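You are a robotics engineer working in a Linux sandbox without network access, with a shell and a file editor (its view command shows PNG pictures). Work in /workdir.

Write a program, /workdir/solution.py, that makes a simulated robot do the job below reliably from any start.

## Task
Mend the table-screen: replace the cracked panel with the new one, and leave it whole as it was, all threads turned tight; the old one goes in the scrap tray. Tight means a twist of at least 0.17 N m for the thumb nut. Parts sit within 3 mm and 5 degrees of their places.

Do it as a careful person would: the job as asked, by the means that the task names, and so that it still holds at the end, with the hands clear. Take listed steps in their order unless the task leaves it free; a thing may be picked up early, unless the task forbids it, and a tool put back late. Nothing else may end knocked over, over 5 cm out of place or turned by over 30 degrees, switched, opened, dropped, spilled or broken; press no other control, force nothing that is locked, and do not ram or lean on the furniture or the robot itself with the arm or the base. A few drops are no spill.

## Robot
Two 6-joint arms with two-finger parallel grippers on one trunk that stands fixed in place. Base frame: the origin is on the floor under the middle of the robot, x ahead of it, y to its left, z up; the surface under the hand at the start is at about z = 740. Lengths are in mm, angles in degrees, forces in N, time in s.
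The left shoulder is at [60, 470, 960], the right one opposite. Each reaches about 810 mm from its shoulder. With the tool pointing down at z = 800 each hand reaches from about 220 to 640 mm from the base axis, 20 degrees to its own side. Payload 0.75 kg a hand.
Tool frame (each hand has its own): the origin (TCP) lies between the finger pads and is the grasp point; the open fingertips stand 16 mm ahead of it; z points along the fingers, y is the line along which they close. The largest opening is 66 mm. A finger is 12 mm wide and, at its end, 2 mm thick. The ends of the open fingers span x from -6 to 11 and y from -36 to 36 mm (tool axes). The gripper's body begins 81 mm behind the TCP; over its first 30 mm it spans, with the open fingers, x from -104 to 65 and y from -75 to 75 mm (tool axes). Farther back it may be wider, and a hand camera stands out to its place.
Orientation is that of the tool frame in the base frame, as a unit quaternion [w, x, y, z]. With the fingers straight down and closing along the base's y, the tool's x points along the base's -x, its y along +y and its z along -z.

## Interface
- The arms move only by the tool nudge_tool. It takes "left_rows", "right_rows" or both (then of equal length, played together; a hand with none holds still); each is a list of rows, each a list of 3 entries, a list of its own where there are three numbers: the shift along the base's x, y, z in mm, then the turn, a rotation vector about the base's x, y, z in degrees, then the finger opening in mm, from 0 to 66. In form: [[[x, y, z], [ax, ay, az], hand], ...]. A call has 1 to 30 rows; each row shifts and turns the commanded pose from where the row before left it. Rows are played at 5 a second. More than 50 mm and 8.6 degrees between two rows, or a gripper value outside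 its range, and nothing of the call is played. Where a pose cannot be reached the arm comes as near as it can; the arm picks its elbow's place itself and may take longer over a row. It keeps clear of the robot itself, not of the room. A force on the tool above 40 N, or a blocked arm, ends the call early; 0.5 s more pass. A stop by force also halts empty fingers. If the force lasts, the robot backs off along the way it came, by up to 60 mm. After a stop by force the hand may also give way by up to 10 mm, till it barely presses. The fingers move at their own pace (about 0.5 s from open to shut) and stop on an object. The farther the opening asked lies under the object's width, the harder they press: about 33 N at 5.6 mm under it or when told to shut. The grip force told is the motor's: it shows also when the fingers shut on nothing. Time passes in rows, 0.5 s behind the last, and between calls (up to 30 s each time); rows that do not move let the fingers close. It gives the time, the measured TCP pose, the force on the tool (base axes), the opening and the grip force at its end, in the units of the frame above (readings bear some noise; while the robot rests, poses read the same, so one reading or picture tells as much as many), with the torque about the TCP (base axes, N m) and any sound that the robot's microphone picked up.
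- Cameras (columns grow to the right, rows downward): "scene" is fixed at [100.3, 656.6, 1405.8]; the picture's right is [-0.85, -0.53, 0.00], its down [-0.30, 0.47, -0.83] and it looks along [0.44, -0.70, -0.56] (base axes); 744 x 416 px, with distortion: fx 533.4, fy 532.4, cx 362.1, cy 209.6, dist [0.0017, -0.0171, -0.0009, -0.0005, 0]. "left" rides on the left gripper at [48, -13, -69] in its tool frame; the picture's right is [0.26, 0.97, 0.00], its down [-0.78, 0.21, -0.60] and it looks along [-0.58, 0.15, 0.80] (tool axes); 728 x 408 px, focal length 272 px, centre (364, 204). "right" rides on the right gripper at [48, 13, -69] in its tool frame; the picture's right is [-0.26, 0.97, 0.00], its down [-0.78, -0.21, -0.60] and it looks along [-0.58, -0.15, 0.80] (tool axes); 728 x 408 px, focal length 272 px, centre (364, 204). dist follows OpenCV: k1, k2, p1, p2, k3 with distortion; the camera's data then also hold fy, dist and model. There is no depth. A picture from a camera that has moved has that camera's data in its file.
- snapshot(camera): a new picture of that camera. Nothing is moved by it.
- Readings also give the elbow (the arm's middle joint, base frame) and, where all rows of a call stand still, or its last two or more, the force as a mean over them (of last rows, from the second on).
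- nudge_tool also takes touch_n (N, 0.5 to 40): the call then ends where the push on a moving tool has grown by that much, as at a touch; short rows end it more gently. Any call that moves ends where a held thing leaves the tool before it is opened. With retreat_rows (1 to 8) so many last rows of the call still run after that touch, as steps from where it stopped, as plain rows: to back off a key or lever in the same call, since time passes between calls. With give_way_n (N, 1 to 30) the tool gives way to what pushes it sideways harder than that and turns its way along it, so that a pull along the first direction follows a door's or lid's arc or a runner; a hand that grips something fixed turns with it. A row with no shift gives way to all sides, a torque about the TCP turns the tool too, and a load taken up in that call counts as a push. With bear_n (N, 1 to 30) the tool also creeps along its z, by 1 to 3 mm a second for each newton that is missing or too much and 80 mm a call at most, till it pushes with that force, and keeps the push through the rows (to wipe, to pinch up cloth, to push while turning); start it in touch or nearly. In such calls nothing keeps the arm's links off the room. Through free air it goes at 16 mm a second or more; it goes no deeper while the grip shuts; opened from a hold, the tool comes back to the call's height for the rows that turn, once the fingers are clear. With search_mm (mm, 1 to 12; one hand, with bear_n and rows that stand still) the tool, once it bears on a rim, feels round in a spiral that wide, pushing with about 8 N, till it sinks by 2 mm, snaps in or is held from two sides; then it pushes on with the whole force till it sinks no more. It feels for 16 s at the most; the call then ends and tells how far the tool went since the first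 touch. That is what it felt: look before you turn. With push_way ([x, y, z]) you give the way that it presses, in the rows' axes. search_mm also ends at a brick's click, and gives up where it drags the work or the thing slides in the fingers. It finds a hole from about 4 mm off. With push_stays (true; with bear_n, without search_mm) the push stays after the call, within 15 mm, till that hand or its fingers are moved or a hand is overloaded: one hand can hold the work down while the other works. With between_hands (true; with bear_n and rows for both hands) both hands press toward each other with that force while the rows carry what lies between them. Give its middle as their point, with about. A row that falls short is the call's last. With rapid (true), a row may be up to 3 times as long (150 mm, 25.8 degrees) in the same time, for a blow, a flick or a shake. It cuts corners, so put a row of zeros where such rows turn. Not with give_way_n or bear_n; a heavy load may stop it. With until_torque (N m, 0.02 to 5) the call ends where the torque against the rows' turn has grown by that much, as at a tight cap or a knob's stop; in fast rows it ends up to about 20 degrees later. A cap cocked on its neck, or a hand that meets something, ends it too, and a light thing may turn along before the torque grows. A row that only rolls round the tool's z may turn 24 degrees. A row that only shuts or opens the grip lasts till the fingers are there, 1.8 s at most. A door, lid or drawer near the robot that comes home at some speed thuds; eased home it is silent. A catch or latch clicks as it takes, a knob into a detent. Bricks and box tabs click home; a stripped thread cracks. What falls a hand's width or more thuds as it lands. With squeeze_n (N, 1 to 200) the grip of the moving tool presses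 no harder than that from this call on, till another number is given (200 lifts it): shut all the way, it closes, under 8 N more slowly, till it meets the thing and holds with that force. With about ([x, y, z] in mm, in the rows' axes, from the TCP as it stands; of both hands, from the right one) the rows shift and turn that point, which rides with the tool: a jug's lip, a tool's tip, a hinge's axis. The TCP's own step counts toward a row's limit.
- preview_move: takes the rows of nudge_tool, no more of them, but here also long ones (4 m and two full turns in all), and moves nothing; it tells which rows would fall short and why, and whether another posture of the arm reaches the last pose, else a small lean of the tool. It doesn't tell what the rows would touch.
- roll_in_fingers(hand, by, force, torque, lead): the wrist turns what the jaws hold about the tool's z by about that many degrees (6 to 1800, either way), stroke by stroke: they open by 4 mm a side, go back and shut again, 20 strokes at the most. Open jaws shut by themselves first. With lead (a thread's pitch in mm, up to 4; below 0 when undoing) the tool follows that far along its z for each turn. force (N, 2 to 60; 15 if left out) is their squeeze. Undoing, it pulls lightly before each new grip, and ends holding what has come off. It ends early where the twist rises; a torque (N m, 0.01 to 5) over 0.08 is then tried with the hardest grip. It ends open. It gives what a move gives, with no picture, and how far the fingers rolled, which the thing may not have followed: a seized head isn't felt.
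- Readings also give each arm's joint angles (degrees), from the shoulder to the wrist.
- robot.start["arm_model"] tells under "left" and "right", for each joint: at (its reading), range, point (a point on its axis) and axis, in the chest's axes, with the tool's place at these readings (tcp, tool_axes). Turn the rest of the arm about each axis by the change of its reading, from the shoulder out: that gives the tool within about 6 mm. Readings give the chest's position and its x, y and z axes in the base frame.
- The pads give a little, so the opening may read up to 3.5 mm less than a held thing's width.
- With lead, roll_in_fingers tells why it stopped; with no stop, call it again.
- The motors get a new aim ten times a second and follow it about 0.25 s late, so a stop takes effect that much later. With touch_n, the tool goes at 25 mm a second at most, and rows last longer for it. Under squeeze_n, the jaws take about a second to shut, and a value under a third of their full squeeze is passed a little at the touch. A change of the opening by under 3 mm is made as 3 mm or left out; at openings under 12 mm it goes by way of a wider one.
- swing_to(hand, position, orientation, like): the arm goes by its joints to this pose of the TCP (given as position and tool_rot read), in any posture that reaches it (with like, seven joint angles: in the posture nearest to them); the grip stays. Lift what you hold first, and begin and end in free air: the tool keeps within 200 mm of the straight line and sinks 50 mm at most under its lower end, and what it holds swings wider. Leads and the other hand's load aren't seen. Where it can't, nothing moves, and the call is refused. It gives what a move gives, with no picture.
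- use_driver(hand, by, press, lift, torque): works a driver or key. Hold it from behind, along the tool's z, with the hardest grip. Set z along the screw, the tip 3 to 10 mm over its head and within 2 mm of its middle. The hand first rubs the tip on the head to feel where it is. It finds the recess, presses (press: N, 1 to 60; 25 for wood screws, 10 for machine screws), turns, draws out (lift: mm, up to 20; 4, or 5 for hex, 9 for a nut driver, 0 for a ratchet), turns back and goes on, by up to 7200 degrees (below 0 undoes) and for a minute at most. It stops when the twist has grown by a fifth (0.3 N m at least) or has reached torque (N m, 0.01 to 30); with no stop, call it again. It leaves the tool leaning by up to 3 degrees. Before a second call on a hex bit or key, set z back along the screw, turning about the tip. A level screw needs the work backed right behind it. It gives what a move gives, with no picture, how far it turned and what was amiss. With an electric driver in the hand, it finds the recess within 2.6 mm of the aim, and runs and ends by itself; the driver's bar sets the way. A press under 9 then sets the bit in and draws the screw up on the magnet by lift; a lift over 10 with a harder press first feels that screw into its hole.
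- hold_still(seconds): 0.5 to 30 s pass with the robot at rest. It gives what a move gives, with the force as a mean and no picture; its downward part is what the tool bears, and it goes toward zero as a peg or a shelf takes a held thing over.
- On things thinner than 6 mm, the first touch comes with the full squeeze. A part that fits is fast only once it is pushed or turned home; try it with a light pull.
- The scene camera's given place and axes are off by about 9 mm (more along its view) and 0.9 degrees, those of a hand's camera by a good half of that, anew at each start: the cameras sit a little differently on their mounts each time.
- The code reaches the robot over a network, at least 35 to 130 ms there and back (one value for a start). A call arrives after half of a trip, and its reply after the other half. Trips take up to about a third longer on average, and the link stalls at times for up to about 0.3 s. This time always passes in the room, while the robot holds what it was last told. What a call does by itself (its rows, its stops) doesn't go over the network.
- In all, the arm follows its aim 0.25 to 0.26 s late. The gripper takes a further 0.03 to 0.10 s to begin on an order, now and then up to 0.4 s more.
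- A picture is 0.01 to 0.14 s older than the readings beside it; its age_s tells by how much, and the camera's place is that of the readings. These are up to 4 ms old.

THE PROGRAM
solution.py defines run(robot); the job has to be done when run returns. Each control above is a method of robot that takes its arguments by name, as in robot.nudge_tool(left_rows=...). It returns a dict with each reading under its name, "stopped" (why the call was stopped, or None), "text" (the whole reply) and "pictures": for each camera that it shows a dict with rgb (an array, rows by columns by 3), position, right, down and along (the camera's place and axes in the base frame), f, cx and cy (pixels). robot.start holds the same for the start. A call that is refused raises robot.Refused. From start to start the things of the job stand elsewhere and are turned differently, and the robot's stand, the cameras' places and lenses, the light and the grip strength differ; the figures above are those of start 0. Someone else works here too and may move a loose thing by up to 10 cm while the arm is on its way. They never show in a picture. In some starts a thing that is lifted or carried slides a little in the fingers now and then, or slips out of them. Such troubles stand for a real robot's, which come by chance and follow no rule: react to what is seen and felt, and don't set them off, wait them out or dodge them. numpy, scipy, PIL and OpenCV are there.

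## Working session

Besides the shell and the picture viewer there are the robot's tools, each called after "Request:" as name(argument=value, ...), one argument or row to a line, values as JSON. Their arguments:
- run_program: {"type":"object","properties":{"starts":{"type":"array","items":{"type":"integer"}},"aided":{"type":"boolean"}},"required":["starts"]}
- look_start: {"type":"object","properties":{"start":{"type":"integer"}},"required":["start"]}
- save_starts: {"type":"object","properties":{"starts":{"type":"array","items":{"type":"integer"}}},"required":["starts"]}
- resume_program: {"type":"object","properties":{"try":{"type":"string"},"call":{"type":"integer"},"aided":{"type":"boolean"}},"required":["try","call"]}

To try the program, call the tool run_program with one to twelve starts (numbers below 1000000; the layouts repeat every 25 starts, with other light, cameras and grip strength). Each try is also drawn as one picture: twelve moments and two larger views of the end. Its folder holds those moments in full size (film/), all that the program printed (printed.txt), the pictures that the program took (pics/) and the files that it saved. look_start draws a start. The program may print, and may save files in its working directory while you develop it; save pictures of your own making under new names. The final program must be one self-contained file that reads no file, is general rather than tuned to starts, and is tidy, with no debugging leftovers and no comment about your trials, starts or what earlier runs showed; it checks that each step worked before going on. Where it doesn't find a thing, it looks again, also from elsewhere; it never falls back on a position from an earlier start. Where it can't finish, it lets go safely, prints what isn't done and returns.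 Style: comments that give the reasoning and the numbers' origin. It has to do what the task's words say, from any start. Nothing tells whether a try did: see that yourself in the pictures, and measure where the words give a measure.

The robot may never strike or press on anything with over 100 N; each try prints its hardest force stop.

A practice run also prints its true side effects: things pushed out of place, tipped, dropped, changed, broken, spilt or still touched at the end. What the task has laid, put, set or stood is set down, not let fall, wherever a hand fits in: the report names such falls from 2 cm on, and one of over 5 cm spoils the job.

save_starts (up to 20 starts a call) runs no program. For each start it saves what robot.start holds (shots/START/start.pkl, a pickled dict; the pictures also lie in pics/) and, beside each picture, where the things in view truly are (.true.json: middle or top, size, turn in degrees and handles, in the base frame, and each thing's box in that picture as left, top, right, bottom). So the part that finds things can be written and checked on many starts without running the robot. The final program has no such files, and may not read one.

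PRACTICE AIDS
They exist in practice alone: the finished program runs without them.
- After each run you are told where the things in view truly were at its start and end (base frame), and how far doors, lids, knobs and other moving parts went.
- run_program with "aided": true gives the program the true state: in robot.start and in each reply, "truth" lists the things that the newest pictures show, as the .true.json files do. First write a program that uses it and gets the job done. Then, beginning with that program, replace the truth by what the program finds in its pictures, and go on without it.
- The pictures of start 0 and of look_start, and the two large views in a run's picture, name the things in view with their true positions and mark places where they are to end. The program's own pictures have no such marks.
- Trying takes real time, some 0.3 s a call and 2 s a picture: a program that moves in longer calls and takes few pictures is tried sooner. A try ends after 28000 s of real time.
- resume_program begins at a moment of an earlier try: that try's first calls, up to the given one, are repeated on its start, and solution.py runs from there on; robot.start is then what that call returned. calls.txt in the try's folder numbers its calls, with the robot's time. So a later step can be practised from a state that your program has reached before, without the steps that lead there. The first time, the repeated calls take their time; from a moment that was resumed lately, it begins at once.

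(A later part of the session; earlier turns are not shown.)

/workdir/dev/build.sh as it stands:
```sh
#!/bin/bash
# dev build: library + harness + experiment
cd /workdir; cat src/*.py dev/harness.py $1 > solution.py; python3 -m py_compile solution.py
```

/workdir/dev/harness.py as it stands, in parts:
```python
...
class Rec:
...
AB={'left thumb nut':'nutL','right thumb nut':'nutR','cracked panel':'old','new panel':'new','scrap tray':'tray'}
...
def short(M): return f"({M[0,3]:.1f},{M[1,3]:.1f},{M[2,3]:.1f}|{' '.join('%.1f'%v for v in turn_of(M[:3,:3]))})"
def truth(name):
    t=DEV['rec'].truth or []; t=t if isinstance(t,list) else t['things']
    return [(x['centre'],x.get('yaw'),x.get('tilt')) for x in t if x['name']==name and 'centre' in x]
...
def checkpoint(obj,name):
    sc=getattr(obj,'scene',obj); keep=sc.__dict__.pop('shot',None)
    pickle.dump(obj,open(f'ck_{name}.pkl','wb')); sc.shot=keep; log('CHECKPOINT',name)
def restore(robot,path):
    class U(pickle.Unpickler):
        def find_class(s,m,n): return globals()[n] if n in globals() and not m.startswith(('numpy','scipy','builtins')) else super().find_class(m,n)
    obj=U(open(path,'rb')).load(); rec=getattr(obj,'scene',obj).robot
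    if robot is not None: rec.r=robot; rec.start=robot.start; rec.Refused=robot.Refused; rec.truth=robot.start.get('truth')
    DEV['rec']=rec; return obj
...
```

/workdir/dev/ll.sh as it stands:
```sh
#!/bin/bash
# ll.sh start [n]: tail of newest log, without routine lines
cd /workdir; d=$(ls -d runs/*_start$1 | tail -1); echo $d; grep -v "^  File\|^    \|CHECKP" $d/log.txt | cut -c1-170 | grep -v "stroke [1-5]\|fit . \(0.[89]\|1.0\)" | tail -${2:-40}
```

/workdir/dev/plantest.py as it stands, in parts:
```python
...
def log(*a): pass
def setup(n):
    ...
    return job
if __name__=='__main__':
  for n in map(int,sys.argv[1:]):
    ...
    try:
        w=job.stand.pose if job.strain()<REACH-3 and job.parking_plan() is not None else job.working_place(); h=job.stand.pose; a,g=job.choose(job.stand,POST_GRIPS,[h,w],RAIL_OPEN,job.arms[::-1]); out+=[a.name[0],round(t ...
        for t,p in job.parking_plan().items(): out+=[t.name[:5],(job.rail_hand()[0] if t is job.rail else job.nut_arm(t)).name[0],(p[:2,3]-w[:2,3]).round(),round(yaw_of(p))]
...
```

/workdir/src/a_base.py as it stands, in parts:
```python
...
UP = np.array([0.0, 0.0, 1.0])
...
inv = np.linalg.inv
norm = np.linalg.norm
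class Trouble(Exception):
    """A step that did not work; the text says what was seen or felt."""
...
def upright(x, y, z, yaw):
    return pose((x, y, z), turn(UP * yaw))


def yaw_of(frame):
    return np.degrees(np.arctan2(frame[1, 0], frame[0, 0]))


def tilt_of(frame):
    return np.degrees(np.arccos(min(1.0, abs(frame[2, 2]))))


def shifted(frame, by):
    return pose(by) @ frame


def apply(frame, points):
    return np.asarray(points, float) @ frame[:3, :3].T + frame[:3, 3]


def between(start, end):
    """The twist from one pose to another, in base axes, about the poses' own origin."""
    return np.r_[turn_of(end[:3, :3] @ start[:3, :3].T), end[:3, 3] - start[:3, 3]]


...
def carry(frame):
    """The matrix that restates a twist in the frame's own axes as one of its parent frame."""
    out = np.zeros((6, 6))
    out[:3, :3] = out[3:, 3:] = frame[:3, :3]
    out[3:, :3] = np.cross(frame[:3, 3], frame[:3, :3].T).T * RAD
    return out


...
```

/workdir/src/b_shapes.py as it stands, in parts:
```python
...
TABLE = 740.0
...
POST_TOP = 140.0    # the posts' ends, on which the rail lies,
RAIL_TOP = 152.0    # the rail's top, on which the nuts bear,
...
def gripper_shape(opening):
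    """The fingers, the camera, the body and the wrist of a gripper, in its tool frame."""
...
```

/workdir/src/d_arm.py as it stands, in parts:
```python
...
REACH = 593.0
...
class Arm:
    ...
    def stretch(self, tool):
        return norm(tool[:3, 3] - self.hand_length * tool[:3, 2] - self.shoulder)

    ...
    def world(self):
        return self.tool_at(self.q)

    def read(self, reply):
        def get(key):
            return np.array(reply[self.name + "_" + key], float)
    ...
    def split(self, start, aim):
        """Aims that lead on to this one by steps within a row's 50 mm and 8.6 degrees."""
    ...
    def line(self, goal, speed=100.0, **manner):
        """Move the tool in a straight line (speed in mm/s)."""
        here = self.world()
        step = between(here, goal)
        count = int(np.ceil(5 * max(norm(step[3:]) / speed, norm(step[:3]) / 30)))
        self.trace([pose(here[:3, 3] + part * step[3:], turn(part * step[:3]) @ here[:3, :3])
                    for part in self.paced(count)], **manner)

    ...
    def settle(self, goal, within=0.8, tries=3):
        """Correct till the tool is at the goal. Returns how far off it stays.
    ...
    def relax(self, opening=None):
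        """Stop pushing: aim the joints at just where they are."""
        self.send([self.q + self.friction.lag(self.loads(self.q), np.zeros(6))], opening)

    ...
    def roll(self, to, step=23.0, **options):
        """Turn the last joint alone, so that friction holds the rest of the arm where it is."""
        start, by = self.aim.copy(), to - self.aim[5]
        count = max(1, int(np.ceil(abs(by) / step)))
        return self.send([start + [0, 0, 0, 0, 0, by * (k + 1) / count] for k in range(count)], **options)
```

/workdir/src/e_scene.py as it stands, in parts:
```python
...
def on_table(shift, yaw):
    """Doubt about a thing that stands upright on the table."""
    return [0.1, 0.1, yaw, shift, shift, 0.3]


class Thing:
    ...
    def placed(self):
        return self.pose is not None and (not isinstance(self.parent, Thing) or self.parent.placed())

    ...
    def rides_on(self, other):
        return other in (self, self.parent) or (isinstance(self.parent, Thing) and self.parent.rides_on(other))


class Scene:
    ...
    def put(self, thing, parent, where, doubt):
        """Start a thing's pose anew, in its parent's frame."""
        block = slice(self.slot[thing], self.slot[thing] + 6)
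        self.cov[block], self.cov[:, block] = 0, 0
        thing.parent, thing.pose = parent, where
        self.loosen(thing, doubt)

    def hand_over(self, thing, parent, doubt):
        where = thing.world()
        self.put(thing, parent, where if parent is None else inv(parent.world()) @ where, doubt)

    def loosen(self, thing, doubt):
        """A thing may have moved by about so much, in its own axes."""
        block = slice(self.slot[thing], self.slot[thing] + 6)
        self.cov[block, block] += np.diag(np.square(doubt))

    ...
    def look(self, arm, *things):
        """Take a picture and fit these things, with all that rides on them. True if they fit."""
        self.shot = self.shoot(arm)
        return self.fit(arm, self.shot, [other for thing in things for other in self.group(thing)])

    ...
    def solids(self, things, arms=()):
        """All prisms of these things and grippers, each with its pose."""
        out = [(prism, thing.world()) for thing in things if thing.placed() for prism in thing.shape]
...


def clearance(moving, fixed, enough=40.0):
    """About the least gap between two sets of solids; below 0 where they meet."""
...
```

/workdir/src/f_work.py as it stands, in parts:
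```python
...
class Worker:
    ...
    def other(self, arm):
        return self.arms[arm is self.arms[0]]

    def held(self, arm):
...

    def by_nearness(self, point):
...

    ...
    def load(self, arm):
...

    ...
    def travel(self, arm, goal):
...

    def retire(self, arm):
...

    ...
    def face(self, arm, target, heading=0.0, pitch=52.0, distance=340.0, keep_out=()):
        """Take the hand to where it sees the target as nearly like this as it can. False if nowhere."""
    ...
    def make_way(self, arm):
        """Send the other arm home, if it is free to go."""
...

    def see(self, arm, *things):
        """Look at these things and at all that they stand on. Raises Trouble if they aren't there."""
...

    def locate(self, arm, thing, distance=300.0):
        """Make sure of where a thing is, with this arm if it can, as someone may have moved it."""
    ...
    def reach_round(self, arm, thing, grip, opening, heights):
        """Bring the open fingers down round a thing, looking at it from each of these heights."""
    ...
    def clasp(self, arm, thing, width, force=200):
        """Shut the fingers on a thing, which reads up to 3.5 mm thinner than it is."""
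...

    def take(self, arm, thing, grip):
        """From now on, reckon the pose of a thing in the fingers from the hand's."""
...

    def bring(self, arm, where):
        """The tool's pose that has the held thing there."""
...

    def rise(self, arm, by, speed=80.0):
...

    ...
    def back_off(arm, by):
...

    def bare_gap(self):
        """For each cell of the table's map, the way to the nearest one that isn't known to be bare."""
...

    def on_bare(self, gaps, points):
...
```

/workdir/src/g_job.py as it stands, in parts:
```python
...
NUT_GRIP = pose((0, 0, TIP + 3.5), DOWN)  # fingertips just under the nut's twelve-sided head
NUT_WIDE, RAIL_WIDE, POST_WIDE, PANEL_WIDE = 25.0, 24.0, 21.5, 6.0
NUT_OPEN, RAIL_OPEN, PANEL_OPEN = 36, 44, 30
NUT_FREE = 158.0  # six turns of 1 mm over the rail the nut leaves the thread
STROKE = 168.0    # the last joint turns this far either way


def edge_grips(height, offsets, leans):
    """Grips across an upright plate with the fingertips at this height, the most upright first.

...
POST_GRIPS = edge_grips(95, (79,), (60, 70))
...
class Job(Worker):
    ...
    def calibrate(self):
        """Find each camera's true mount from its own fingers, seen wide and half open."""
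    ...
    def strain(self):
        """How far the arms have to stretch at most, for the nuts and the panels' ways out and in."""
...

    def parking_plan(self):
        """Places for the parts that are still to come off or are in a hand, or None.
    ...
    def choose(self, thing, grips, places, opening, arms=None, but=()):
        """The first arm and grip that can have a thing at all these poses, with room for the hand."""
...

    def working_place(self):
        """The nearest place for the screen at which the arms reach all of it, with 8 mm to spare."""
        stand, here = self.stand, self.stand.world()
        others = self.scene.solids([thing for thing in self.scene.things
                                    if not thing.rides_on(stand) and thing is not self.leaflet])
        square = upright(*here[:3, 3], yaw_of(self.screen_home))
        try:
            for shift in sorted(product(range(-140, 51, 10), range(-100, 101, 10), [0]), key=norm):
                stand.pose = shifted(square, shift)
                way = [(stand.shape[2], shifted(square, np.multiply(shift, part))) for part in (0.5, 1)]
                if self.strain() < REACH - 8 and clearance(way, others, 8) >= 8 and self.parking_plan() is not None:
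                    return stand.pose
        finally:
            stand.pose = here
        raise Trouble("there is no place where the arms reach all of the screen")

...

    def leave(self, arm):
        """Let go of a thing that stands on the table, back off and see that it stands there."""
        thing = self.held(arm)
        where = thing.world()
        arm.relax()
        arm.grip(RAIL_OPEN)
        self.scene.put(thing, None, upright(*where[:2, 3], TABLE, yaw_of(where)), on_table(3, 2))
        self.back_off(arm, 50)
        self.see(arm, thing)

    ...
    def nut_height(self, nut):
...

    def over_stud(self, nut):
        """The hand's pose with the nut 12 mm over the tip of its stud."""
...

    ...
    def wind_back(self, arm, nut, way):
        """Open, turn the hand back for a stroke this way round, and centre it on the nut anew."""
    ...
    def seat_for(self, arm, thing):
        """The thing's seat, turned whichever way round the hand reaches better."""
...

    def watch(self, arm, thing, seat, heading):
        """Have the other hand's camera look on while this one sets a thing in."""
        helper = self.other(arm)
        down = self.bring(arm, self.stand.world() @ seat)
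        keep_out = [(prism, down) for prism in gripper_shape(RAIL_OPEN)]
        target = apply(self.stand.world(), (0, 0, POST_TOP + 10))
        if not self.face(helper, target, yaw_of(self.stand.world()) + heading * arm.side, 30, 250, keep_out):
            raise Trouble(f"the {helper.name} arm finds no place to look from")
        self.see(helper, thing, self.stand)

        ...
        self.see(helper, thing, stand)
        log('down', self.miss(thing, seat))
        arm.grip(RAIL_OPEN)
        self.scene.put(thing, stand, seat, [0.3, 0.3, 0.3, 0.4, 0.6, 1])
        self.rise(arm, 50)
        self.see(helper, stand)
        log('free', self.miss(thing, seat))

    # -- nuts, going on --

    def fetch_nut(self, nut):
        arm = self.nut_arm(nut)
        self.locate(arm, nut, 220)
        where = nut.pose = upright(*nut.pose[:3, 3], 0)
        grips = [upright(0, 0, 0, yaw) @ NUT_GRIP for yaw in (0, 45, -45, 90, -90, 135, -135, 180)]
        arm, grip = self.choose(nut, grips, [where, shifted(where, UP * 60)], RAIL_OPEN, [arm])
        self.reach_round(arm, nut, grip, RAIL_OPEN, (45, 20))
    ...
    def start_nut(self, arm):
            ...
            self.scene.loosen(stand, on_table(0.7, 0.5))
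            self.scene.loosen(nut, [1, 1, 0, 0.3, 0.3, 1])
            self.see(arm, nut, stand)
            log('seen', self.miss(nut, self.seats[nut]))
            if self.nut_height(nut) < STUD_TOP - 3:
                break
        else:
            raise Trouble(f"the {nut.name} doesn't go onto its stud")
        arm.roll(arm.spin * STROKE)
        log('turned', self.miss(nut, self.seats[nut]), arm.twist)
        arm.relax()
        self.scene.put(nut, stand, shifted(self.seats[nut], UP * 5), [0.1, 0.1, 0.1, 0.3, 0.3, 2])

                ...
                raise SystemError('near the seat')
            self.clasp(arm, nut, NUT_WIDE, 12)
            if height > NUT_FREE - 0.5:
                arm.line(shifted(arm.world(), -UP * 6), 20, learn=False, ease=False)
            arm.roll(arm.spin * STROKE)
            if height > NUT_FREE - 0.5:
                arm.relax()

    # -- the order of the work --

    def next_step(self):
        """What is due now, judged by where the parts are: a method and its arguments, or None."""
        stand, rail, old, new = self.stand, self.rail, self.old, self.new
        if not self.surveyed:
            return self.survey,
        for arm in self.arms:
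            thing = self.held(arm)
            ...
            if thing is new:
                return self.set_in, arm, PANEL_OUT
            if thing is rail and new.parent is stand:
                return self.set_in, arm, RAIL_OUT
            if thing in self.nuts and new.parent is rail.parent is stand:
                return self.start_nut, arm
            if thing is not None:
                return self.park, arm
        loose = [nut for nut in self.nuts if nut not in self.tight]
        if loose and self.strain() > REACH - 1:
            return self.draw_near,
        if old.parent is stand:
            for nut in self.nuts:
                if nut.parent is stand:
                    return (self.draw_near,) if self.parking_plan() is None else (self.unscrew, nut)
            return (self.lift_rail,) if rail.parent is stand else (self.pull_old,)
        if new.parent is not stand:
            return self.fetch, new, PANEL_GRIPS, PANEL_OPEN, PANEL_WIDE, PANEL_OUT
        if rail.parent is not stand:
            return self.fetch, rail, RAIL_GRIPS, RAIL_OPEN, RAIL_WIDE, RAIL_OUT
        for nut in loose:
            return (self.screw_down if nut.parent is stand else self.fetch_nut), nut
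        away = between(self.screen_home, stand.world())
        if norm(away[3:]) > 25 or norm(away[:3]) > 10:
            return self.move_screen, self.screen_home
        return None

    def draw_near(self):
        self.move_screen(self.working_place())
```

```bash
cd /workdir && python3 - <<'EOF'
import re
p='src/g_job.py'; s=open(p).read()
a=s.index('    def working_place(self):'); b=s.index('    def leave(self, arm):')
s=s[:a]+'''    def place_for_screen(self, suits):
        """The nearest place on the table to which the screen can slide and at which it suits."""
        stand, here, gaps = self.stand, self.stand.world(), self.bare_gap()
        others = self.scene.solids([thing for thing in self.scene.things
                                    if not thing.rides_on(stand) and thing is not self.leaflet])
        places = [shifted(self.screen_home, shift) for shift in product(range(-160, 21, 10), range(-100, 101, 10), [0])]
        try:
            for where in [here] + sorted(places, key=lambda where: norm((where - here)[:3, 3])):
                stand.pose = where
                way = [(stand.shape[2], shifted(where, part * (here - where)[:3, 3])) for part in (0, 0.25, 0.5, 0.75)]
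                if suits() and (where is here or (self.on_bare(gaps, apply(where, [(-30, 0, 0)]))[0] > 10
                                                  and clearance(way, others, 6) >= 6)):
                    return where
        finally:
            stand.pose = here
        raise Trouble("there is no place where the arms reach all of the screen")

    def slide_screen(self, where, arms):
        """Take the screen by a post and slide it to this place. The hand keeps hold of it."""
        stand = self.stand
        for arm in arms:
            with suppress(Trouble):
                own_side = [grip for grip in POST_GRIPS if grip[1, 3] * arm.side > 0]
                _, grip = self.choose(stand, own_side, [stand.world(), where], RAIL_OPEN, [arm])
                break
        else:
            raise Trouble("no post of the screen is within reach")
        self.locate(arm, stand)
        self.reach_round(arm, stand, grip, RAIL_OPEN, (50,))
        self.clasp(arm, stand, POST_WIDE)
        self.take(arm, stand, grip)
        # Only the place and the turn about the vertical are changed, so the base stays flat.
        for _ in range(3):
            here = stand.world()
            slide = upright(*where[:2, 3], 0, yaw_of(where)) @ inv(upright(*here[:2, 3], 0, yaw_of(here)))
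            way = (where - here)[:3, 3] * [1, 1, 0]
            if norm(way) < 5 and tilt_of(slide) < 5:
                break
            # The screen's drag holds the soft arm back, so it is aimed 4 mm beyond.
            arm.line(shifted(slide @ arm.world(), 4 * way / max(norm(way), 5)), 30, learn=False)
            self.scene.loosen(stand, on_table(1, 2))
            self.see(arm, stand)
            log('slid', short(stand.world()), 'to', short(where))
        arm.relax()
        return arm

    def move_screen(self, where):
        self.leave(self.slide_screen(where, self.by_nearness(self.tray.world()[:3, 3])))

    def draw_near(self):
        """Bring the screen to where the arms reach all of it, and have room to park its parts."""
        self.move_screen(self.place_for_screen(lambda: self.strain() < REACH - 8 and self.parking_plan() is not None))

'''+s[b:]
s=s.replace("if norm(way) < 5 and tilt_of(slide) < 5:","if norm(way) < 5 and abs(yaw_of(slide)) < 5:")
a=s.index("        arm.roll(arm.spin * STROKE)\n        log('turned'"); b=s.index('    # -- the order of the work --')
s=s[:a]+'''        self.scene.put(nut, stand, shifted(self.seats[nut], UP * (NUT_FREE - RAIL_TOP)), [0.1, 0.1, 0.1, 0.3, 0.3, 2])
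        for _ in range(4):
            arm.roll(arm.spin * STROKE)
            arm.relax()
            self.wind_back(arm, nut, arm.spin)
            log('started', self.nut_height(nut))
            if self.nut_height(nut) < NUT_FREE - 1.2:
                self.back_off(arm, 25)
                return
            self.clasp(arm, nut, NUT_WIDE, 12)
            arm.line(shifted(arm.world(), -UP * 6), 20, learn=False, ease=False)
        raise Trouble(f"the {nut.name} doesn't take its thread")

    def tighten(self, nut):
        """Screw a nut down with the hand of its own side, while the other hand holds the screen.

        Left to itself, the light screen spins round on the table at 0.13 N m.
        """
        arm = self.arms[self.nuts.index(nut)]
        helper, way = self.other(arm), arm.spin
        self.slide_screen(self.place_for_screen(lambda: arm.stretch(self.over_stud(nut)) < REACH - 8), [helper])
        self.reach_round(arm, nut, NUT_GRIP, NUT_OPEN, (22,))
        for count in range(10):
            self.wind_back(arm, nut, way)
            log('stroke', count, '%.2f' % self.nut_height(nut), short(self.stand.world()))
            near = self.nut_height(nut) < RAIL_TOP + 1.7
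            self.clasp(arm, nut, NUT_WIDE, 200 if near else 12)
            if arm.roll(way * STROKE, 6 if near else 23, until_torque=0.1):
                arm.relax()
                if near and self.turn_home(arm):
                    break
        else:
            raise Trouble(f"the {nut.name} doesn't get tight")
        arm.relax()
        arm.grip(NUT_OPEN)
        self.see(arm, nut)
        log('tight at', self.nut_height(nut))
        if self.nut_height(nut) > RAIL_TOP + 2:
            raise Trouble(f"the {nut.name} is tight before it is down")
        self.tight.add(nut)
        self.back_off(arm, 22)
        self.leave(helper)

    @staticmethod
    def turn_home(arm):
        """Turn on by small steps, as the twist grows by 0.018 N m a degree. True when it is tight."""
        twists = [0.0]
        while arm.spin * arm.aim[5] < STROKE:
            arm.roll(arm.aim[5] + 2.5 * arm.spin)
            twists.append(abs(arm.twist))
            log('twist %.3f q7 %.1f w %.1f' % (arm.twist, arm.q[5], arm.width), truth('thumb nut'))
            if np.mean(twists[-2:]) > TIGHT:
                return True
            if len(twists) > 5 and np.mean(twists[-3:]) < 0.07:
                break
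        return False

'''+s[b:]
s=s.replace('''        for nut in loose:
            return (self.screw_down if nut.parent is stand else self.fetch_nut), nut
''','''        for nut in self.nuts:
            if nut.parent is not stand:
                return self.fetch_nut, nut
        # The nut that is nearer to its own arm comes first: the screen may have to slide for the other.
        for arm, nut in sorted(zip(self.arms, self.nuts), key=lambda pair: pair[0].stretch(self.over_stud(pair[1]))):
            if nut not in self.tight:
                return self.tighten, nut
''')
s=s.replace('''        loose = [nut for nut in self.nuts if nut not in self.tight]
        if loose and self.strain() > REACH - 1:
''','''        whole = all(thing.parent is stand for thing in (new, rail, *self.nuts))
        if not whole and self.strain() > REACH - 1:
''')
s=s[:s.rindex('    def draw_near(self):')].rstrip()+'\n'
s=s.replace('''STROKE = 168.0    # the last joint turns this far either way
''','''STROKE = 168.0    # the last joint turns this far either way
# The twist read at a tight nut: the task's 0.17 N m, 0.04 for the wrist's own friction, 0.04 for the
# hand's weight on the nut, and a margin. The fingers only slip round the nut at about 0.55.
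TIGHT = 0.32
''')
open(p,'w').write(s)
EOF
cat > dev/plantest2.py <<'EOF'
exec(open('/workdir/dev/plantest.py').read().split("if __name__")[0])
for n in map(int,sys.argv[1:]):
    job=setup(n); sc=job.scene; t0=time.time(); h=job.stand.pose; out=[n,tuple(h[:2,3].round().astype(int).tolist())]
    sc.hand_over(job.holder,None,[1]*6); job.new.pose=None; job.old.pose=None
    for arm,nut in zip(job.arms,job.nuts):
        try:
            w=job.place_for_screen(lambda: arm.stretch(job.over_stud(nut))<REACH-8); hp=job.other(arm)
            a,g=job.choose(job.stand,[g for g in POST_GRIPS if g[1,3]*hp.side>0],[h,w],RAIL_OPEN,[hp]); out+=[arm.name[0],(w-h)[:2,3].round(),round(tilt_of(g))]
        except Exception as e: out+=[arm.name[0],repr(e)]
    print(*out,f'{time.time()-t0:.1f}s',flush=True)
EOF
cat dev/lib.py; OMP_NUM_THREADS=1 python3 dev/plantest2.py $(seq 0 24)
```

```text
import sys,glob,pickle,types
exec(''.join(open(f).read() for f in sorted(glob.glob('/workdir/src/*.py')))+open('/workdir/dev/harness.py').read(),globals())
class Fake:
    def __init__(s,n): s.start=pickle.load(open(f'/workdir/shots/{n}/start.pkl','rb')); s.Refused=Exception
def loadfit(path):
    class U(pickle.Unpickler):
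        def find_class(s,m,n): return globals()[n] if n in globals() and not m.startswith(('numpy','scipy','builtins')) else super().find_class(m,n)
    sc,ai,ti,png=U(open(path,'rb')).load(); arm=sc.arms[ai]; DEV['rec']=sc.robot
    return sc,arm,Shot(arm.camera,cv2.imdecode(png,1),arm.width),[sc.things[k] for k in ti]
0 (440, 45) l [0. 0.] 60 r [-10. -10.] 60 0.1s
1 (490, 95) l [0. 0.] 60 r [-90. -40.] 60 0.1s
2 (440, 95) l [0. 0.] 60 r [-40. -40.] 60 0.1s
3 (440, -55) l [-10.  20.] 60 r [0. 0.] 60 0.1s
4 (490, 95) l [0. 0.] 60 r [-110.  -20.] 60 0.1s
5 (440, 45) l [0. 0.] 60 r [-10. -10.] 60 0.1s
6 (440, -55) l [-10.  20.] 60 r [0. 0.] 60 0.1s
7 (440, 95) l [0. 0.] 60 r [-50. -30.] 60 0.1s
8 (440, 95) l [0. 0.] 60 r [-50. -30.] 60 0.1s
9 (440, 45) l [0. 0.] 60 r [-10. -10.] 60 0.1s
10 (440, -5) l [0. 0.] 60 r [0. 0.] 60 0.1s
11 (440, 145) l [0. 0.] 60 r [-150.  -20.] 60 0.2s
12 (440, -55) l [-10.  20.] 60 r [0. 0.] 60 0.1s
13 (440, -55) l [-10.  20.] 60 r [0. 0.] 60 0.1s
14 (440, 95) l [0. 0.] 60 r [-40. -40.] 60 0.1s
15 (440, -5) l [0. 0.] 60 r [0. 0.] 60 0.1s
16 (440, -5) l [0. 0.] 60 r [0. 0.] 60 0.1s
17 (490, 95) l [0. 0.] 60 r [-90. -40.] 60 0.1s
18 (440, 95) l [0. 0.] 60 r [-60. -20.] 60 0.1s
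19 (440, 95) l [0. 0.] 60 r [-60. -20.] 60 0.1s
20 (440, -5) l [0. 0.] 60 r [0. 0.] 60 0.1s
21 (490, 95) l [0. 0.] 60 r [-130.  -10.] 60 0.1s
22 (440, 45) l [0. 0.] 60 r [-10. -10.] 60 0.1s
23 (440, -55) l [-10.  20.] 60 r [0. 0.] 60 0.1s
24 (440, -5) l [0. 0.] 60 r [0. 0.] 60 0.1s
```

```bash
cd /workdir && python3 - <<'EOF'
p='src/g_job.py'; s=open(p).read()
a=s.index('    def watch(self, arm'); b=s.index('    # -- nuts, going on --')
s=s[:a]+'''    def watch(self, arm, thing, seat):
        """Have the other hand's camera look on from two sides while this one sets a thing in."""
        helper, stand = self.other(arm), self.stand
        down = self.bring(arm, stand.world() @ seat)
        keep_out = [(prism, down) for prism in gripper_shape(RAIL_OPEN)]
        target = apply(stand.world(), (0, 0, POST_TOP + 10))
        self.scene.loosen(stand, on_table(2, 1))
        self.scene.loosen(thing, [3, 3, 1, 1, 2, 2])
        if self.face(helper, target, yaw_of(stand.world()) + 15 * arm.side, 30, 250, keep_out):
            self.scene.look(helper, thing, stand)
        if not self.face(helper, target, yaw_of(stand.world()) + 65 * arm.side, 30, 250, keep_out):
            raise Trouble(f"the {helper.name} arm finds no place to look from")
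        self.see(helper, thing, stand)

    def miss(self, thing, seat):
        """How far a thing is from its seat, in the screen's axes."""
        return between(seat, inv(self.stand.world()) @ thing.world())

    def set_in(self, arm, entry):
        """Lower the held rail or panel into its seat, which it first meets at this height over it."""
        thing, stand, helper = self.held(arm), self.stand, self.other(arm)
        seat = self.seat_for(arm, thing)

        def over(height):
            return self.bring(arm, stand.world() @ shifted(seat, UP * height))

        def height_seen(shift):
            self.scene.loosen(thing, [1, 1, 0.5, 0.3, 0.5, 0.5])
            self.scene.loosen(stand, on_table(shift, shift / 2))
            self.see(helper, thing, stand)
            log('seen', self.miss(thing, seat))
            return self.miss(thing, seat)[5]

        self.make_way(arm)
        self.travel(arm, over(entry + 14))
        self.watch(arm, thing, seat)
        for _ in range(6):
            arm.settle(over(entry + 5), 0.8, 3)
            height_seen(0.3)
            arm.settle(over(entry + 5), 0.6, 4)
            log('settled', self.miss(thing, seat))
            arm.line(over(entry - 7), 12, learn=False)
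            if height_seen(0.7) < entry - 3:
                break
        else:
            raise Trouble(f"the {thing.name} doesn't go in")
        for depth in (2, 10, 20):
            arm.line(over(-depth), 30, learn=False)
            if height_seen(2) < 1.5:
                break
        else:
            raise Trouble(f"the {thing.name} sticks half way in")
        arm.relax()
        arm.grip(RAIL_OPEN)
        self.scene.put(thing, stand, seat, [0.3, 0.3, 0.3, 0.4, 0.6, 1])
        self.rise(arm, 50)
        self.see(helper, stand)
        log('free', self.miss(thing, seat))

'''+s[b:]
s+='''
    def recover(self):
        """After a trouble: stop pushing, and open each hand that has nothing to carry."""
        for arm in self.arms:
            thing = self.held(arm)
            arm.relax()
            if thing is self.stand:
                with suppress(Trouble):
                    self.leave(arm)
            elif thing is not None and arm.width < 1.5:
                self.scene.put(thing, None, upright(*thing.world()[:2, 3], TABLE, 0), on_table(30, 30))
                raise SystemError('dropped ' + thing.name)
            if self.held(arm) is None:
                arm.grip(RAIL_OPEN)
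'''
open(p,'w').write(s)
EOF
cat > dev/e7.py <<'EOF'
def report(job):
    log('EST',*[f"{AB.get(t.name,t.name)}{short(t.world())}" for t in job.scene.things if t.placed() and t.parent is None and t.name not in('leaflet','holder')])
def begin(robot):
    if robot.start.get('time',0)>0:
        job=restore(robot,open('/workdir/dev/resume.txt').read().strip())
    else:
        robot=DEV['rec']=Rec(robot); job=Job(robot); job.calibrate()
    return job
def exp(robot):
    job=begin(robot); troubles=0
    for k in range(60):
        try:
            step=job.next_step()
            if step is None: print('done'); break
            checkpoint(job,f"{DEV['rec'].n}"); log('STEP',step[0].__name__,*[getattr(a,'name','') for a in step[1:]])
            step[0](*step[1:])
        except (Trouble,robot.Refused) as e:
            log('TROUBLE',e); print('TROUBLE',e); troubles+=1; checkpoint(job,f"{DEV['rec'].n}t")
            if troubles>4: break
            job.recover()
    for arm in job.arms: job.retire(arm)
    report(job)
EOF
echo /workdir/runs/025_start0/ck_268.pkl > dev/resume.txt; dev/build.sh dev/e7.py
```

```text
(no output)
```

Request:
resume_program(
  try="runs/025_start0",
  call=268,
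  aided=true,
)

```text
start 0: the program ran to its end; ended at 1235 s after 314 calls; force stops 0; side effects: none; picture: runs/030_start0/film.png
truly, at the start (base frame, mm): new panel middle [382.0, 222.0, 807.0], turned -23.0 degrees; crest rail middle [440.0, 45.0, 894.0], turned -90.0 degrees; thumb nut middle [440.0, 133.0, 899.0], turned -90.0 degrees; thumb nut middle [440.0, -43.0, 899.0], turned -90.0 degrees; cracked panel middle [440.0, 45.0, 819.0], turned -90.0 degrees; scrap tray top [397.0, -201.0, 744.0], turned -91.0 degrees; scrap tray middle [397.0, -201.0, 755.0], turned -91.0 degrees; table screen stand middle [440.0, 45.0, 822.0], turned -90.0 degrees; slotted holder middle [382.0, 222.0, 755.0], turned -23.0 degrees; table screen leaflet middle [614.0, 115.0, 873.0], turned -90.0 degrees
truly, at the end (base frame, mm): new panel middle [433.0, 28.0, 819.0], turned -91.0 degrees; crest rail middle [433.0, 29.0, 894.0], turned -90.0 degrees; thumb nut middle [435.0, 117.0, 899.0], turned 144.0 degrees; thumb nut middle [432.0, -59.0, 899.0], turned 160.0 degrees; cracked panel middle [396.0, -179.0, 747.0], turned -1.0 degrees; scrap tray top [397.0, -201.0, 744.0], turned -91.0 degrees; table screen stand middle [434.0, 29.0, 822.0], turned -91.0 degrees; scrap tray middle [397.0, -201.0, 755.0], turned -91.0 degrees; table screen leaflet middle [614.0, 115.0, 873.0], turned -90.0 degrees; slotted holder middle [381.0, 221.0, 755.0], turned -23.0 degrees
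TROUBLE the fingers shut to 0.0 mm on the left thumb nut
TROUBLE the fingers shut to 0.0 mm on the left thumb nut
TROUBLE the right arm was stopped: it fell short
TROUBLE the right arm was stopped: it fell short
TROUBLE the right arm was stopped: it fell short
CRASH Trouble('the right arm was stopped: it fell short')
```

```bash
cd /workdir && dev/ll.sh 0 120
```

```text
runs/030_start0
[268 608s] STEP fetch_nut left thumb nut
[279 636s] STEP start_nut left
[286 650s] hover [  0.27   0.2  123.73   0.02   0.31  15.15]
[287 652s] settled [ -0.19   0.17 123.71  -0.16  -0.14  16.94]
[288 655s] lowered [ -0.53   0.52 123.68   0.63  -0.42   5.92]
[289 655s] seen [ -0.46   0.73 123.73   0.44  -0.3    6.08]
[294 665s] started 156.8293540653258
[303 682s] started 156.17130294045978
[304 684s] STEP fetch_nut right thumb nut
[318 714s] STEP start_nut right
[325 730s] hover [  -0.39   -0.5  -138.33   -0.78   -0.36   15.33]
[327 733s] settled [   0.     -0.14 -138.37   -0.31    0.13   17.62]
[328 736s] lowered [   0.63   -0.23 -138.36    0.8    -0.03    6.95]
[329 736s] seen [   0.4    -0.42 -138.34    0.62    0.06    6.92]
[334 746s] started 157.62057940798832
[344 765s] started 156.82686928702958
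[352 780s] started 156.60503630091034
[353 782s] STEP tighten left thumb nut
[360 805s]   fit r 0.74 screen:0.97/11 rail:0.62/13 nutR:0.60/5 s1.0 screen(434.3,29.0,739.6|0.0 0.0 -1.2)
[371 823s] stroke 0 155.14 (433.5,29.6,739.6|0.2 0.0 -1.8)
[401 906s] twist -0.172 q7 13.4 w 23.7 [([436.0, 118.0, 900.0], 155.0, 0), ([433.0, -58.0, 903.0], -90.0, 0)]
[402 907s] twist -0.098 q7 10.2 w 23.4 [([436.0, 118.0, 900.0], 155.0, 0), ([433.0, -58.0, 903.0], -91.0, 0)]
[403 908s] twist -0.029 q7 7.0 w 23.0 [([437.0, 118.0, 900.0], 155.0, 0), ([434.0, -58.0, 903.0], -91.0, 0)]
[404 909s] twist -0.007 q7 4.4 w 22.7 [([437.0, 117.0, 901.0], 155.0, 0), ([434.0, -59.0, 903.0], -91.0, 0)]
[405 910s] twist -0.084 q7 2.2 w 22.4 [([438.0, 117.0, 901.0], 155.0, 0), ([434.0, -59.0, 903.0], -91.0, 0)]
[412 921s] TROUBLE the fingers shut to 0.0 mm on the left thumb nut
[419 928s]   fit r 0.74 screen:0.93/16 rail:0.56/9 nutR:0.30/4 s1.0 screen(433.7,28.0,740.0|0.0 0.0 -0.9)
[420 930s] STEP tighten left thumb nut
[446 987s] stroke 0 151.73 (433.5,29.0,739.5|0.1 -0.0 -1.6)
[447 988s] TROUBLE the fingers shut to 0.0 mm on the left thumb nut
[455 996s] STEP tighten left thumb nut
[482 1054s] stroke 0 151.72 (433.5,28.5,739.6|0.0 -0.1 -1.7)
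[486 1058s] twist -0.290 q7 167.0 w 22.1 [([437.0, 117.0, 899.0], 148.0, 0), ([434.0, -58.0, 903.0], -91.0, 0)]
[487 1059s] twist -0.329 q7 164.5 w 22.1 [([437.0, 118.0, 900.0], 146.0, 0), ([434.0, -58.0, 903.0], -91.0, 0)]
[488 1059s] twist -0.393 q7 162.1 w 22.2 [([437.0, 118.0, 900.0], 144.0, 0), ([434.0, -58.0, 903.0], -91.0, 0)]
[491 1061s] tight at 151.7931064701512
[496 1068s] STEP tighten right thumb nut
[521 1125s] stroke 0 155.26 (434.5,29.5,739.7|-0.2 0.1 -0.8)
[551 1194s] twist -0.177 q7 31.2 w 23.8 [([436.0, 117.0, 900.0], 144.0, 1), ([434.0, -59.0, 904.0], 161.0, 1)]
[552 1195s] twist -0.173 q7 33.4 w 23.7 [([436.0, 117.0, 900.0], 144.0, 1), ([434.0, -58.0, 904.0], 160.0, 1)]
[553 1196s] twist -0.178 q7 35.9 w 23.7 [([436.0, 118.0, 900.0], 144.0, 1), ([434.0, -58.0, 904.0], 160.0, 1)]
[554 1197s] twist -0.118 q7 38.7 w 23.5 [([436.0, 118.0, 900.0], 144.0, 1), ([434.0, -58.0, 904.0], 160.0, 1)]
[555 1197s] twist -0.092 q7 42.0 w 23.2 [([436.0, 118.0, 900.0], 144.0, 1), ([434.0, -58.0, 905.0], 160.0, 1)]
[556 1198s] twist 0.028 q7 45.1 w 22.7 [([436.0, 118.0, 900.0], 144.0, 2), ([434.0, -58.0, 905.0], 160.0, 2)]
[557 1199s] twist -0.012 q7 47.1 w 22.4 [([436.0, 118.0, 900.0], 144.0, 2), ([434.0, -58.0, 905.0], 160.0, 2)]
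[561 1206s] TROUBLE the right arm was stopped: it fell short
[569 1215s] STEP tighten right thumb nut
[571 1218s] TROUBLE the right arm was stopped: it fell short
[576 1222s] STEP tighten right thumb nut
[578 1224s] TROUBLE the right arm was stopped: it fell short
[582 1235s] Traceback (most recent call last):
solmod.Trouble: the right arm was stopped: it fell short
```

```bash
cd /workdir && sed -n '/STEP tighten left/,$p' runs/030_start0/log.txt | grep -v CHECKP | cut -c1-130 | awk 'NR<=32'; echo ...; sed -n '/STEP tighten right/,$p' runs/030_start0/log.txt | grep -v CHECKP | cut -c1-130 | awk 'NR>=5 && NR<=26'; python3 - <<'EOF'
import pickle
C,_=pickle.load(open('runs/030_start0/calls.pkl','rb'))
for n,name,k,r,t in C:
    if 396<=n<=412 or 546<=n<=562:
        a='left' if n<500 else 'right'
        print(n,name,{x:(len(y) if 'rows' in x else y) for x,y in k.items()},r[a+'_joint angles'],r[a+'_grip_width'],r[a+'_wrist_force'],str(t)[:70])
EOF
```

```text
[353 782s] STEP tighten left thumb nut
[356 792s]   fit r 0.93 screen:1.00/63 rail:0.82/57 nutL:1.00/7 nutR:0.94/18 new:1.00/25 s2.4 screen(433.3,29.3,739.7|0.0 0.0 -1.5
[360 805s]   fit r 0.74 screen:0.97/11 rail:0.62/13 nutR:0.60/5 s1.0 screen(434.3,29.0,739.6|0.0 0.0 -1.2)
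[367 817s]   fit l 0.92 screen:1.00/35 rail:0.81/47 nutL:0.89/34 new:1.00/37 s2.9 screen(-39.2,-0.1,131.5|90.4 90.9 52.2)
[371 823s]   fit l 0.91 screen:0.81/19 rail:0.89/28 nutL:0.96/26 new:1.00/15 s2.4 screen(-39.0,-0.4,131.4|90.1 91.1 51.8)
[371 823s] stroke 0 155.14 (433.5,29.6,739.6|0.2 0.0 -1.8)
[376 836s]   fit l 0.92 screen:0.95/19 rail:0.91/28 nutL:0.92/26 new:0.93/15 s1.5 screen(-38.9,-0.6,131.4|90.1 91.1 51.8)
[378 840s] stroke 1 154.17 (433.3,29.7,739.7|0.2 -0.0 -1.7)
[383 850s]   fit l 0.92 screen:0.81/19 rail:0.93/27 nutL:0.93/27 new:1.00/15 s1.4 screen(-38.9,-0.8,131.4|90.2 91.0 51.8)
[383 850s] stroke 2 153.58 (433.1,29.7,739.8|0.2 -0.1 -1.7)
[389 873s]   fit l 0.95 screen:0.80/19 rail:0.98/26 nutL:1.00/27 new:1.00/16 s1.2 screen(-38.8,-1.2,131.7|90.2 91.0 51.8)
[390 875s] stroke 3 152.98 (432.7,30.0,739.7|0.2 -0.1 -1.7)
[396 894s]   fit l 0.94 screen:0.88/19 rail:0.93/25 nutL:0.96/27 new:1.00/16 s1.2 screen(-38.7,-1.8,131.9|90.4 90.9 51.8)
[397 896s] stroke 4 152.18 (432.1,30.2,739.6|0.2 -0.1 -1.5)
[401 906s] twist -0.172 q7 13.4 w 23.7 [([436.0, 118.0, 900.0], 155.0, 0), ([433.0, -58.0, 903.0], -90.0, 0)]
[402 907s] twist -0.098 q7 10.2 w 23.4 [([436.0, 118.0, 900.0], 155.0, 0), ([433.0, -58.0, 903.0], -91.0, 0)]
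[403 908s] twist -0.029 q7 7.0 w 23.0 [([437.0, 118.0, 900.0], 155.0, 0), ([434.0, -58.0, 903.0], -91.0, 0)]
[404 909s] twist -0.007 q7 4.4 w 22.7 [([437.0, 117.0, 901.0], 155.0, 0), ([434.0, -59.0, 903.0], -91.0, 0)]
[405 910s] twist -0.084 q7 2.2 w 22.4 [([438.0, 117.0, 901.0], 155.0, 0), ([434.0, -59.0, 903.0], -91.0, 0)]
[408 913s]   fit l 0.91 screen:0.90/17 rail:0.90/29 nutL:0.93/28 new:0.94/16 s1.1 screen(-39.1,-0.3,131.2|90.1 91.1 51.7)
[411 920s] stroke 5 151.92 (433.6,29.4,739.6|0.2 -0.1 -1.8)
[412 921s] TROUBLE the fingers shut to 0.0 mm on the left thumb nut
[419 928s]   fit r 0.74 screen:0.93/16 rail:0.56/9 nutR:0.30/4 s1.0 screen(433.7,28.0,740.0|0.0 0.0 -0.9)
[420 930s] STEP tighten left thumb nut
[424 946s]   fit r 0.94 screen:1.00/64 rail:0.84/57 nutL:1.00/5 nutR:0.96/19 new:1.00/25 s1.4 screen(433.2,28.3,740.0|-0.0 -0.0 -1
[428 958s]   fit r 0.87 screen:0.96/17 rail:0.88/8 nutR:0.30/4 s1.3 screen(434.1,28.3,739.9|-0.0 0.0 -1.0)
[436 971s]   fit l 0.96 screen:1.00/16 rail:0.93/55 nutL:0.95/33 new:1.00/34 s1.2 screen(-38.3,-0.1,131.9|90.4 91.5 51.9)
[443 981s]   fit l 0.95 screen:0.85/19 rail:1.00/27 nutL:0.96/26 new:1.00/14 s1.3 screen(-38.1,0.0,132.2|90.2 91.7 51.5)
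[446 987s] stroke 0 151.73 (433.5,29.0,739.5|0.1 -0.0 -1.6)
[447 988s] TROUBLE the fingers shut to 0.0 mm on the left thumb nut
[454 995s]   fit r 0.89 screen:0.92/20 rail:1.00/9 nutR:0.58/6 s1.1 screen(433.9,28.6,740.0|-0.0 0.0 -0.9)
[455 996s] STEP tighten left thumb nut
...
[518 1120s]   fit r 0.94 screen:0.80/22 rail:1.00/36 nutR:0.92/38 new:1.00/21 s1.7 screen(-44.8,-1.1,130.1|-90.1 90.1 -52.5)
[521 1125s] stroke 0 155.26 (434.5,29.5,739.7|-0.2 0.1 -0.8)
[526 1136s]   fit r 0.96 screen:0.90/22 rail:0.97/37 nutR:0.95/37 new:1.00/25 s2.1 screen(-44.6,-1.8,130.0|-89.3 90.6 -52.4)
[529 1140s] stroke 1 154.59 (435.1,29.5,740.0|-0.1 0.4 -0.1)
[534 1150s]   fit r 0.92 screen:0.83/23 rail:0.90/41 nutR:0.92/37 new:1.00/27 s2.3 screen(-43.9,0.2,131.5|-89.8 90.1 -52.7)
[537 1155s] stroke 2 153.65 (433.1,28.0,739.9|0.0 0.2 -0.6)
[543 1177s]   fit r 0.93 screen:0.75/22 rail:1.00/39 nutR:0.92/38 new:1.00/26 s1.2 screen(-43.7,1.2,131.7|-89.7 90.2 -52.7)
[546 1182s] stroke 3 152.85 (432.2,27.7,740.0|0.1 0.3 -0.5)
[551 1194s] twist -0.177 q7 31.2 w 23.8 [([436.0, 117.0, 900.0], 144.0, 1), ([434.0, -59.0, 904.0], 161.0, 1)]
[552 1195s] twist -0.173 q7 33.4 w 23.7 [([436.0, 117.0, 900.0], 144.0, 1), ([434.0, -58.0, 904.0], 160.0, 1)]
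[553 1196s] twist -0.178 q7 35.9 w 23.7 [([436.0, 118.0, 900.0], 144.0, 1), ([434.0, -58.0, 904.0], 160.0, 1)]
[554 1197s] twist -0.118 q7 38.7 w 23.5 [([436.0, 118.0, 900.0], 144.0, 1), ([434.0, -58.0, 904.0], 160.0, 1)]
[555 1197s] twist -0.092 q7 42.0 w 23.2 [([436.0, 118.0, 900.0], 144.0, 1), ([434.0, -58.0, 905.0], 160.0, 1)]
[556 1198s] twist 0.028 q7 45.1 w 22.7 [([436.0, 118.0, 900.0], 144.0, 2), ([434.0, -58.0, 905.0], 160.0, 2)]
[557 1199s] twist -0.012 q7 47.1 w 22.4 [([436.0, 118.0, 900.0], 144.0, 2), ([434.0, -58.0, 905.0], 160.0, 2)]
[560 1202s]   fit r 0.94 screen:0.88/20 rail:0.97/46 nutR:0.88/36 new:1.00/27 s1.3 screen(-44.0,1.8,131.3|-90.1 89.8 -52.8)
[561 1206s] TROUBLE the right arm was stopped: it fell short
[566 1211s]   fit l 0.80 screen:0.77/10 rail:1.00/8 nutL:0.73/16 s3.1 screen(430.0,27.1,739.9|-0.1 0.0 -1.4)
[569 1215s] STEP tighten right thumb nut
[571 1218s] TROUBLE the right arm was stopped: it fell short
[576 1222s] STEP tighten right thumb nut
[578 1224s] TROUBLE the right arm was stopped: it fell shortTraceback (most recent call last):
  File "<stdin>", line 6, in <module>
KeyError: 'left_joint angles'
```

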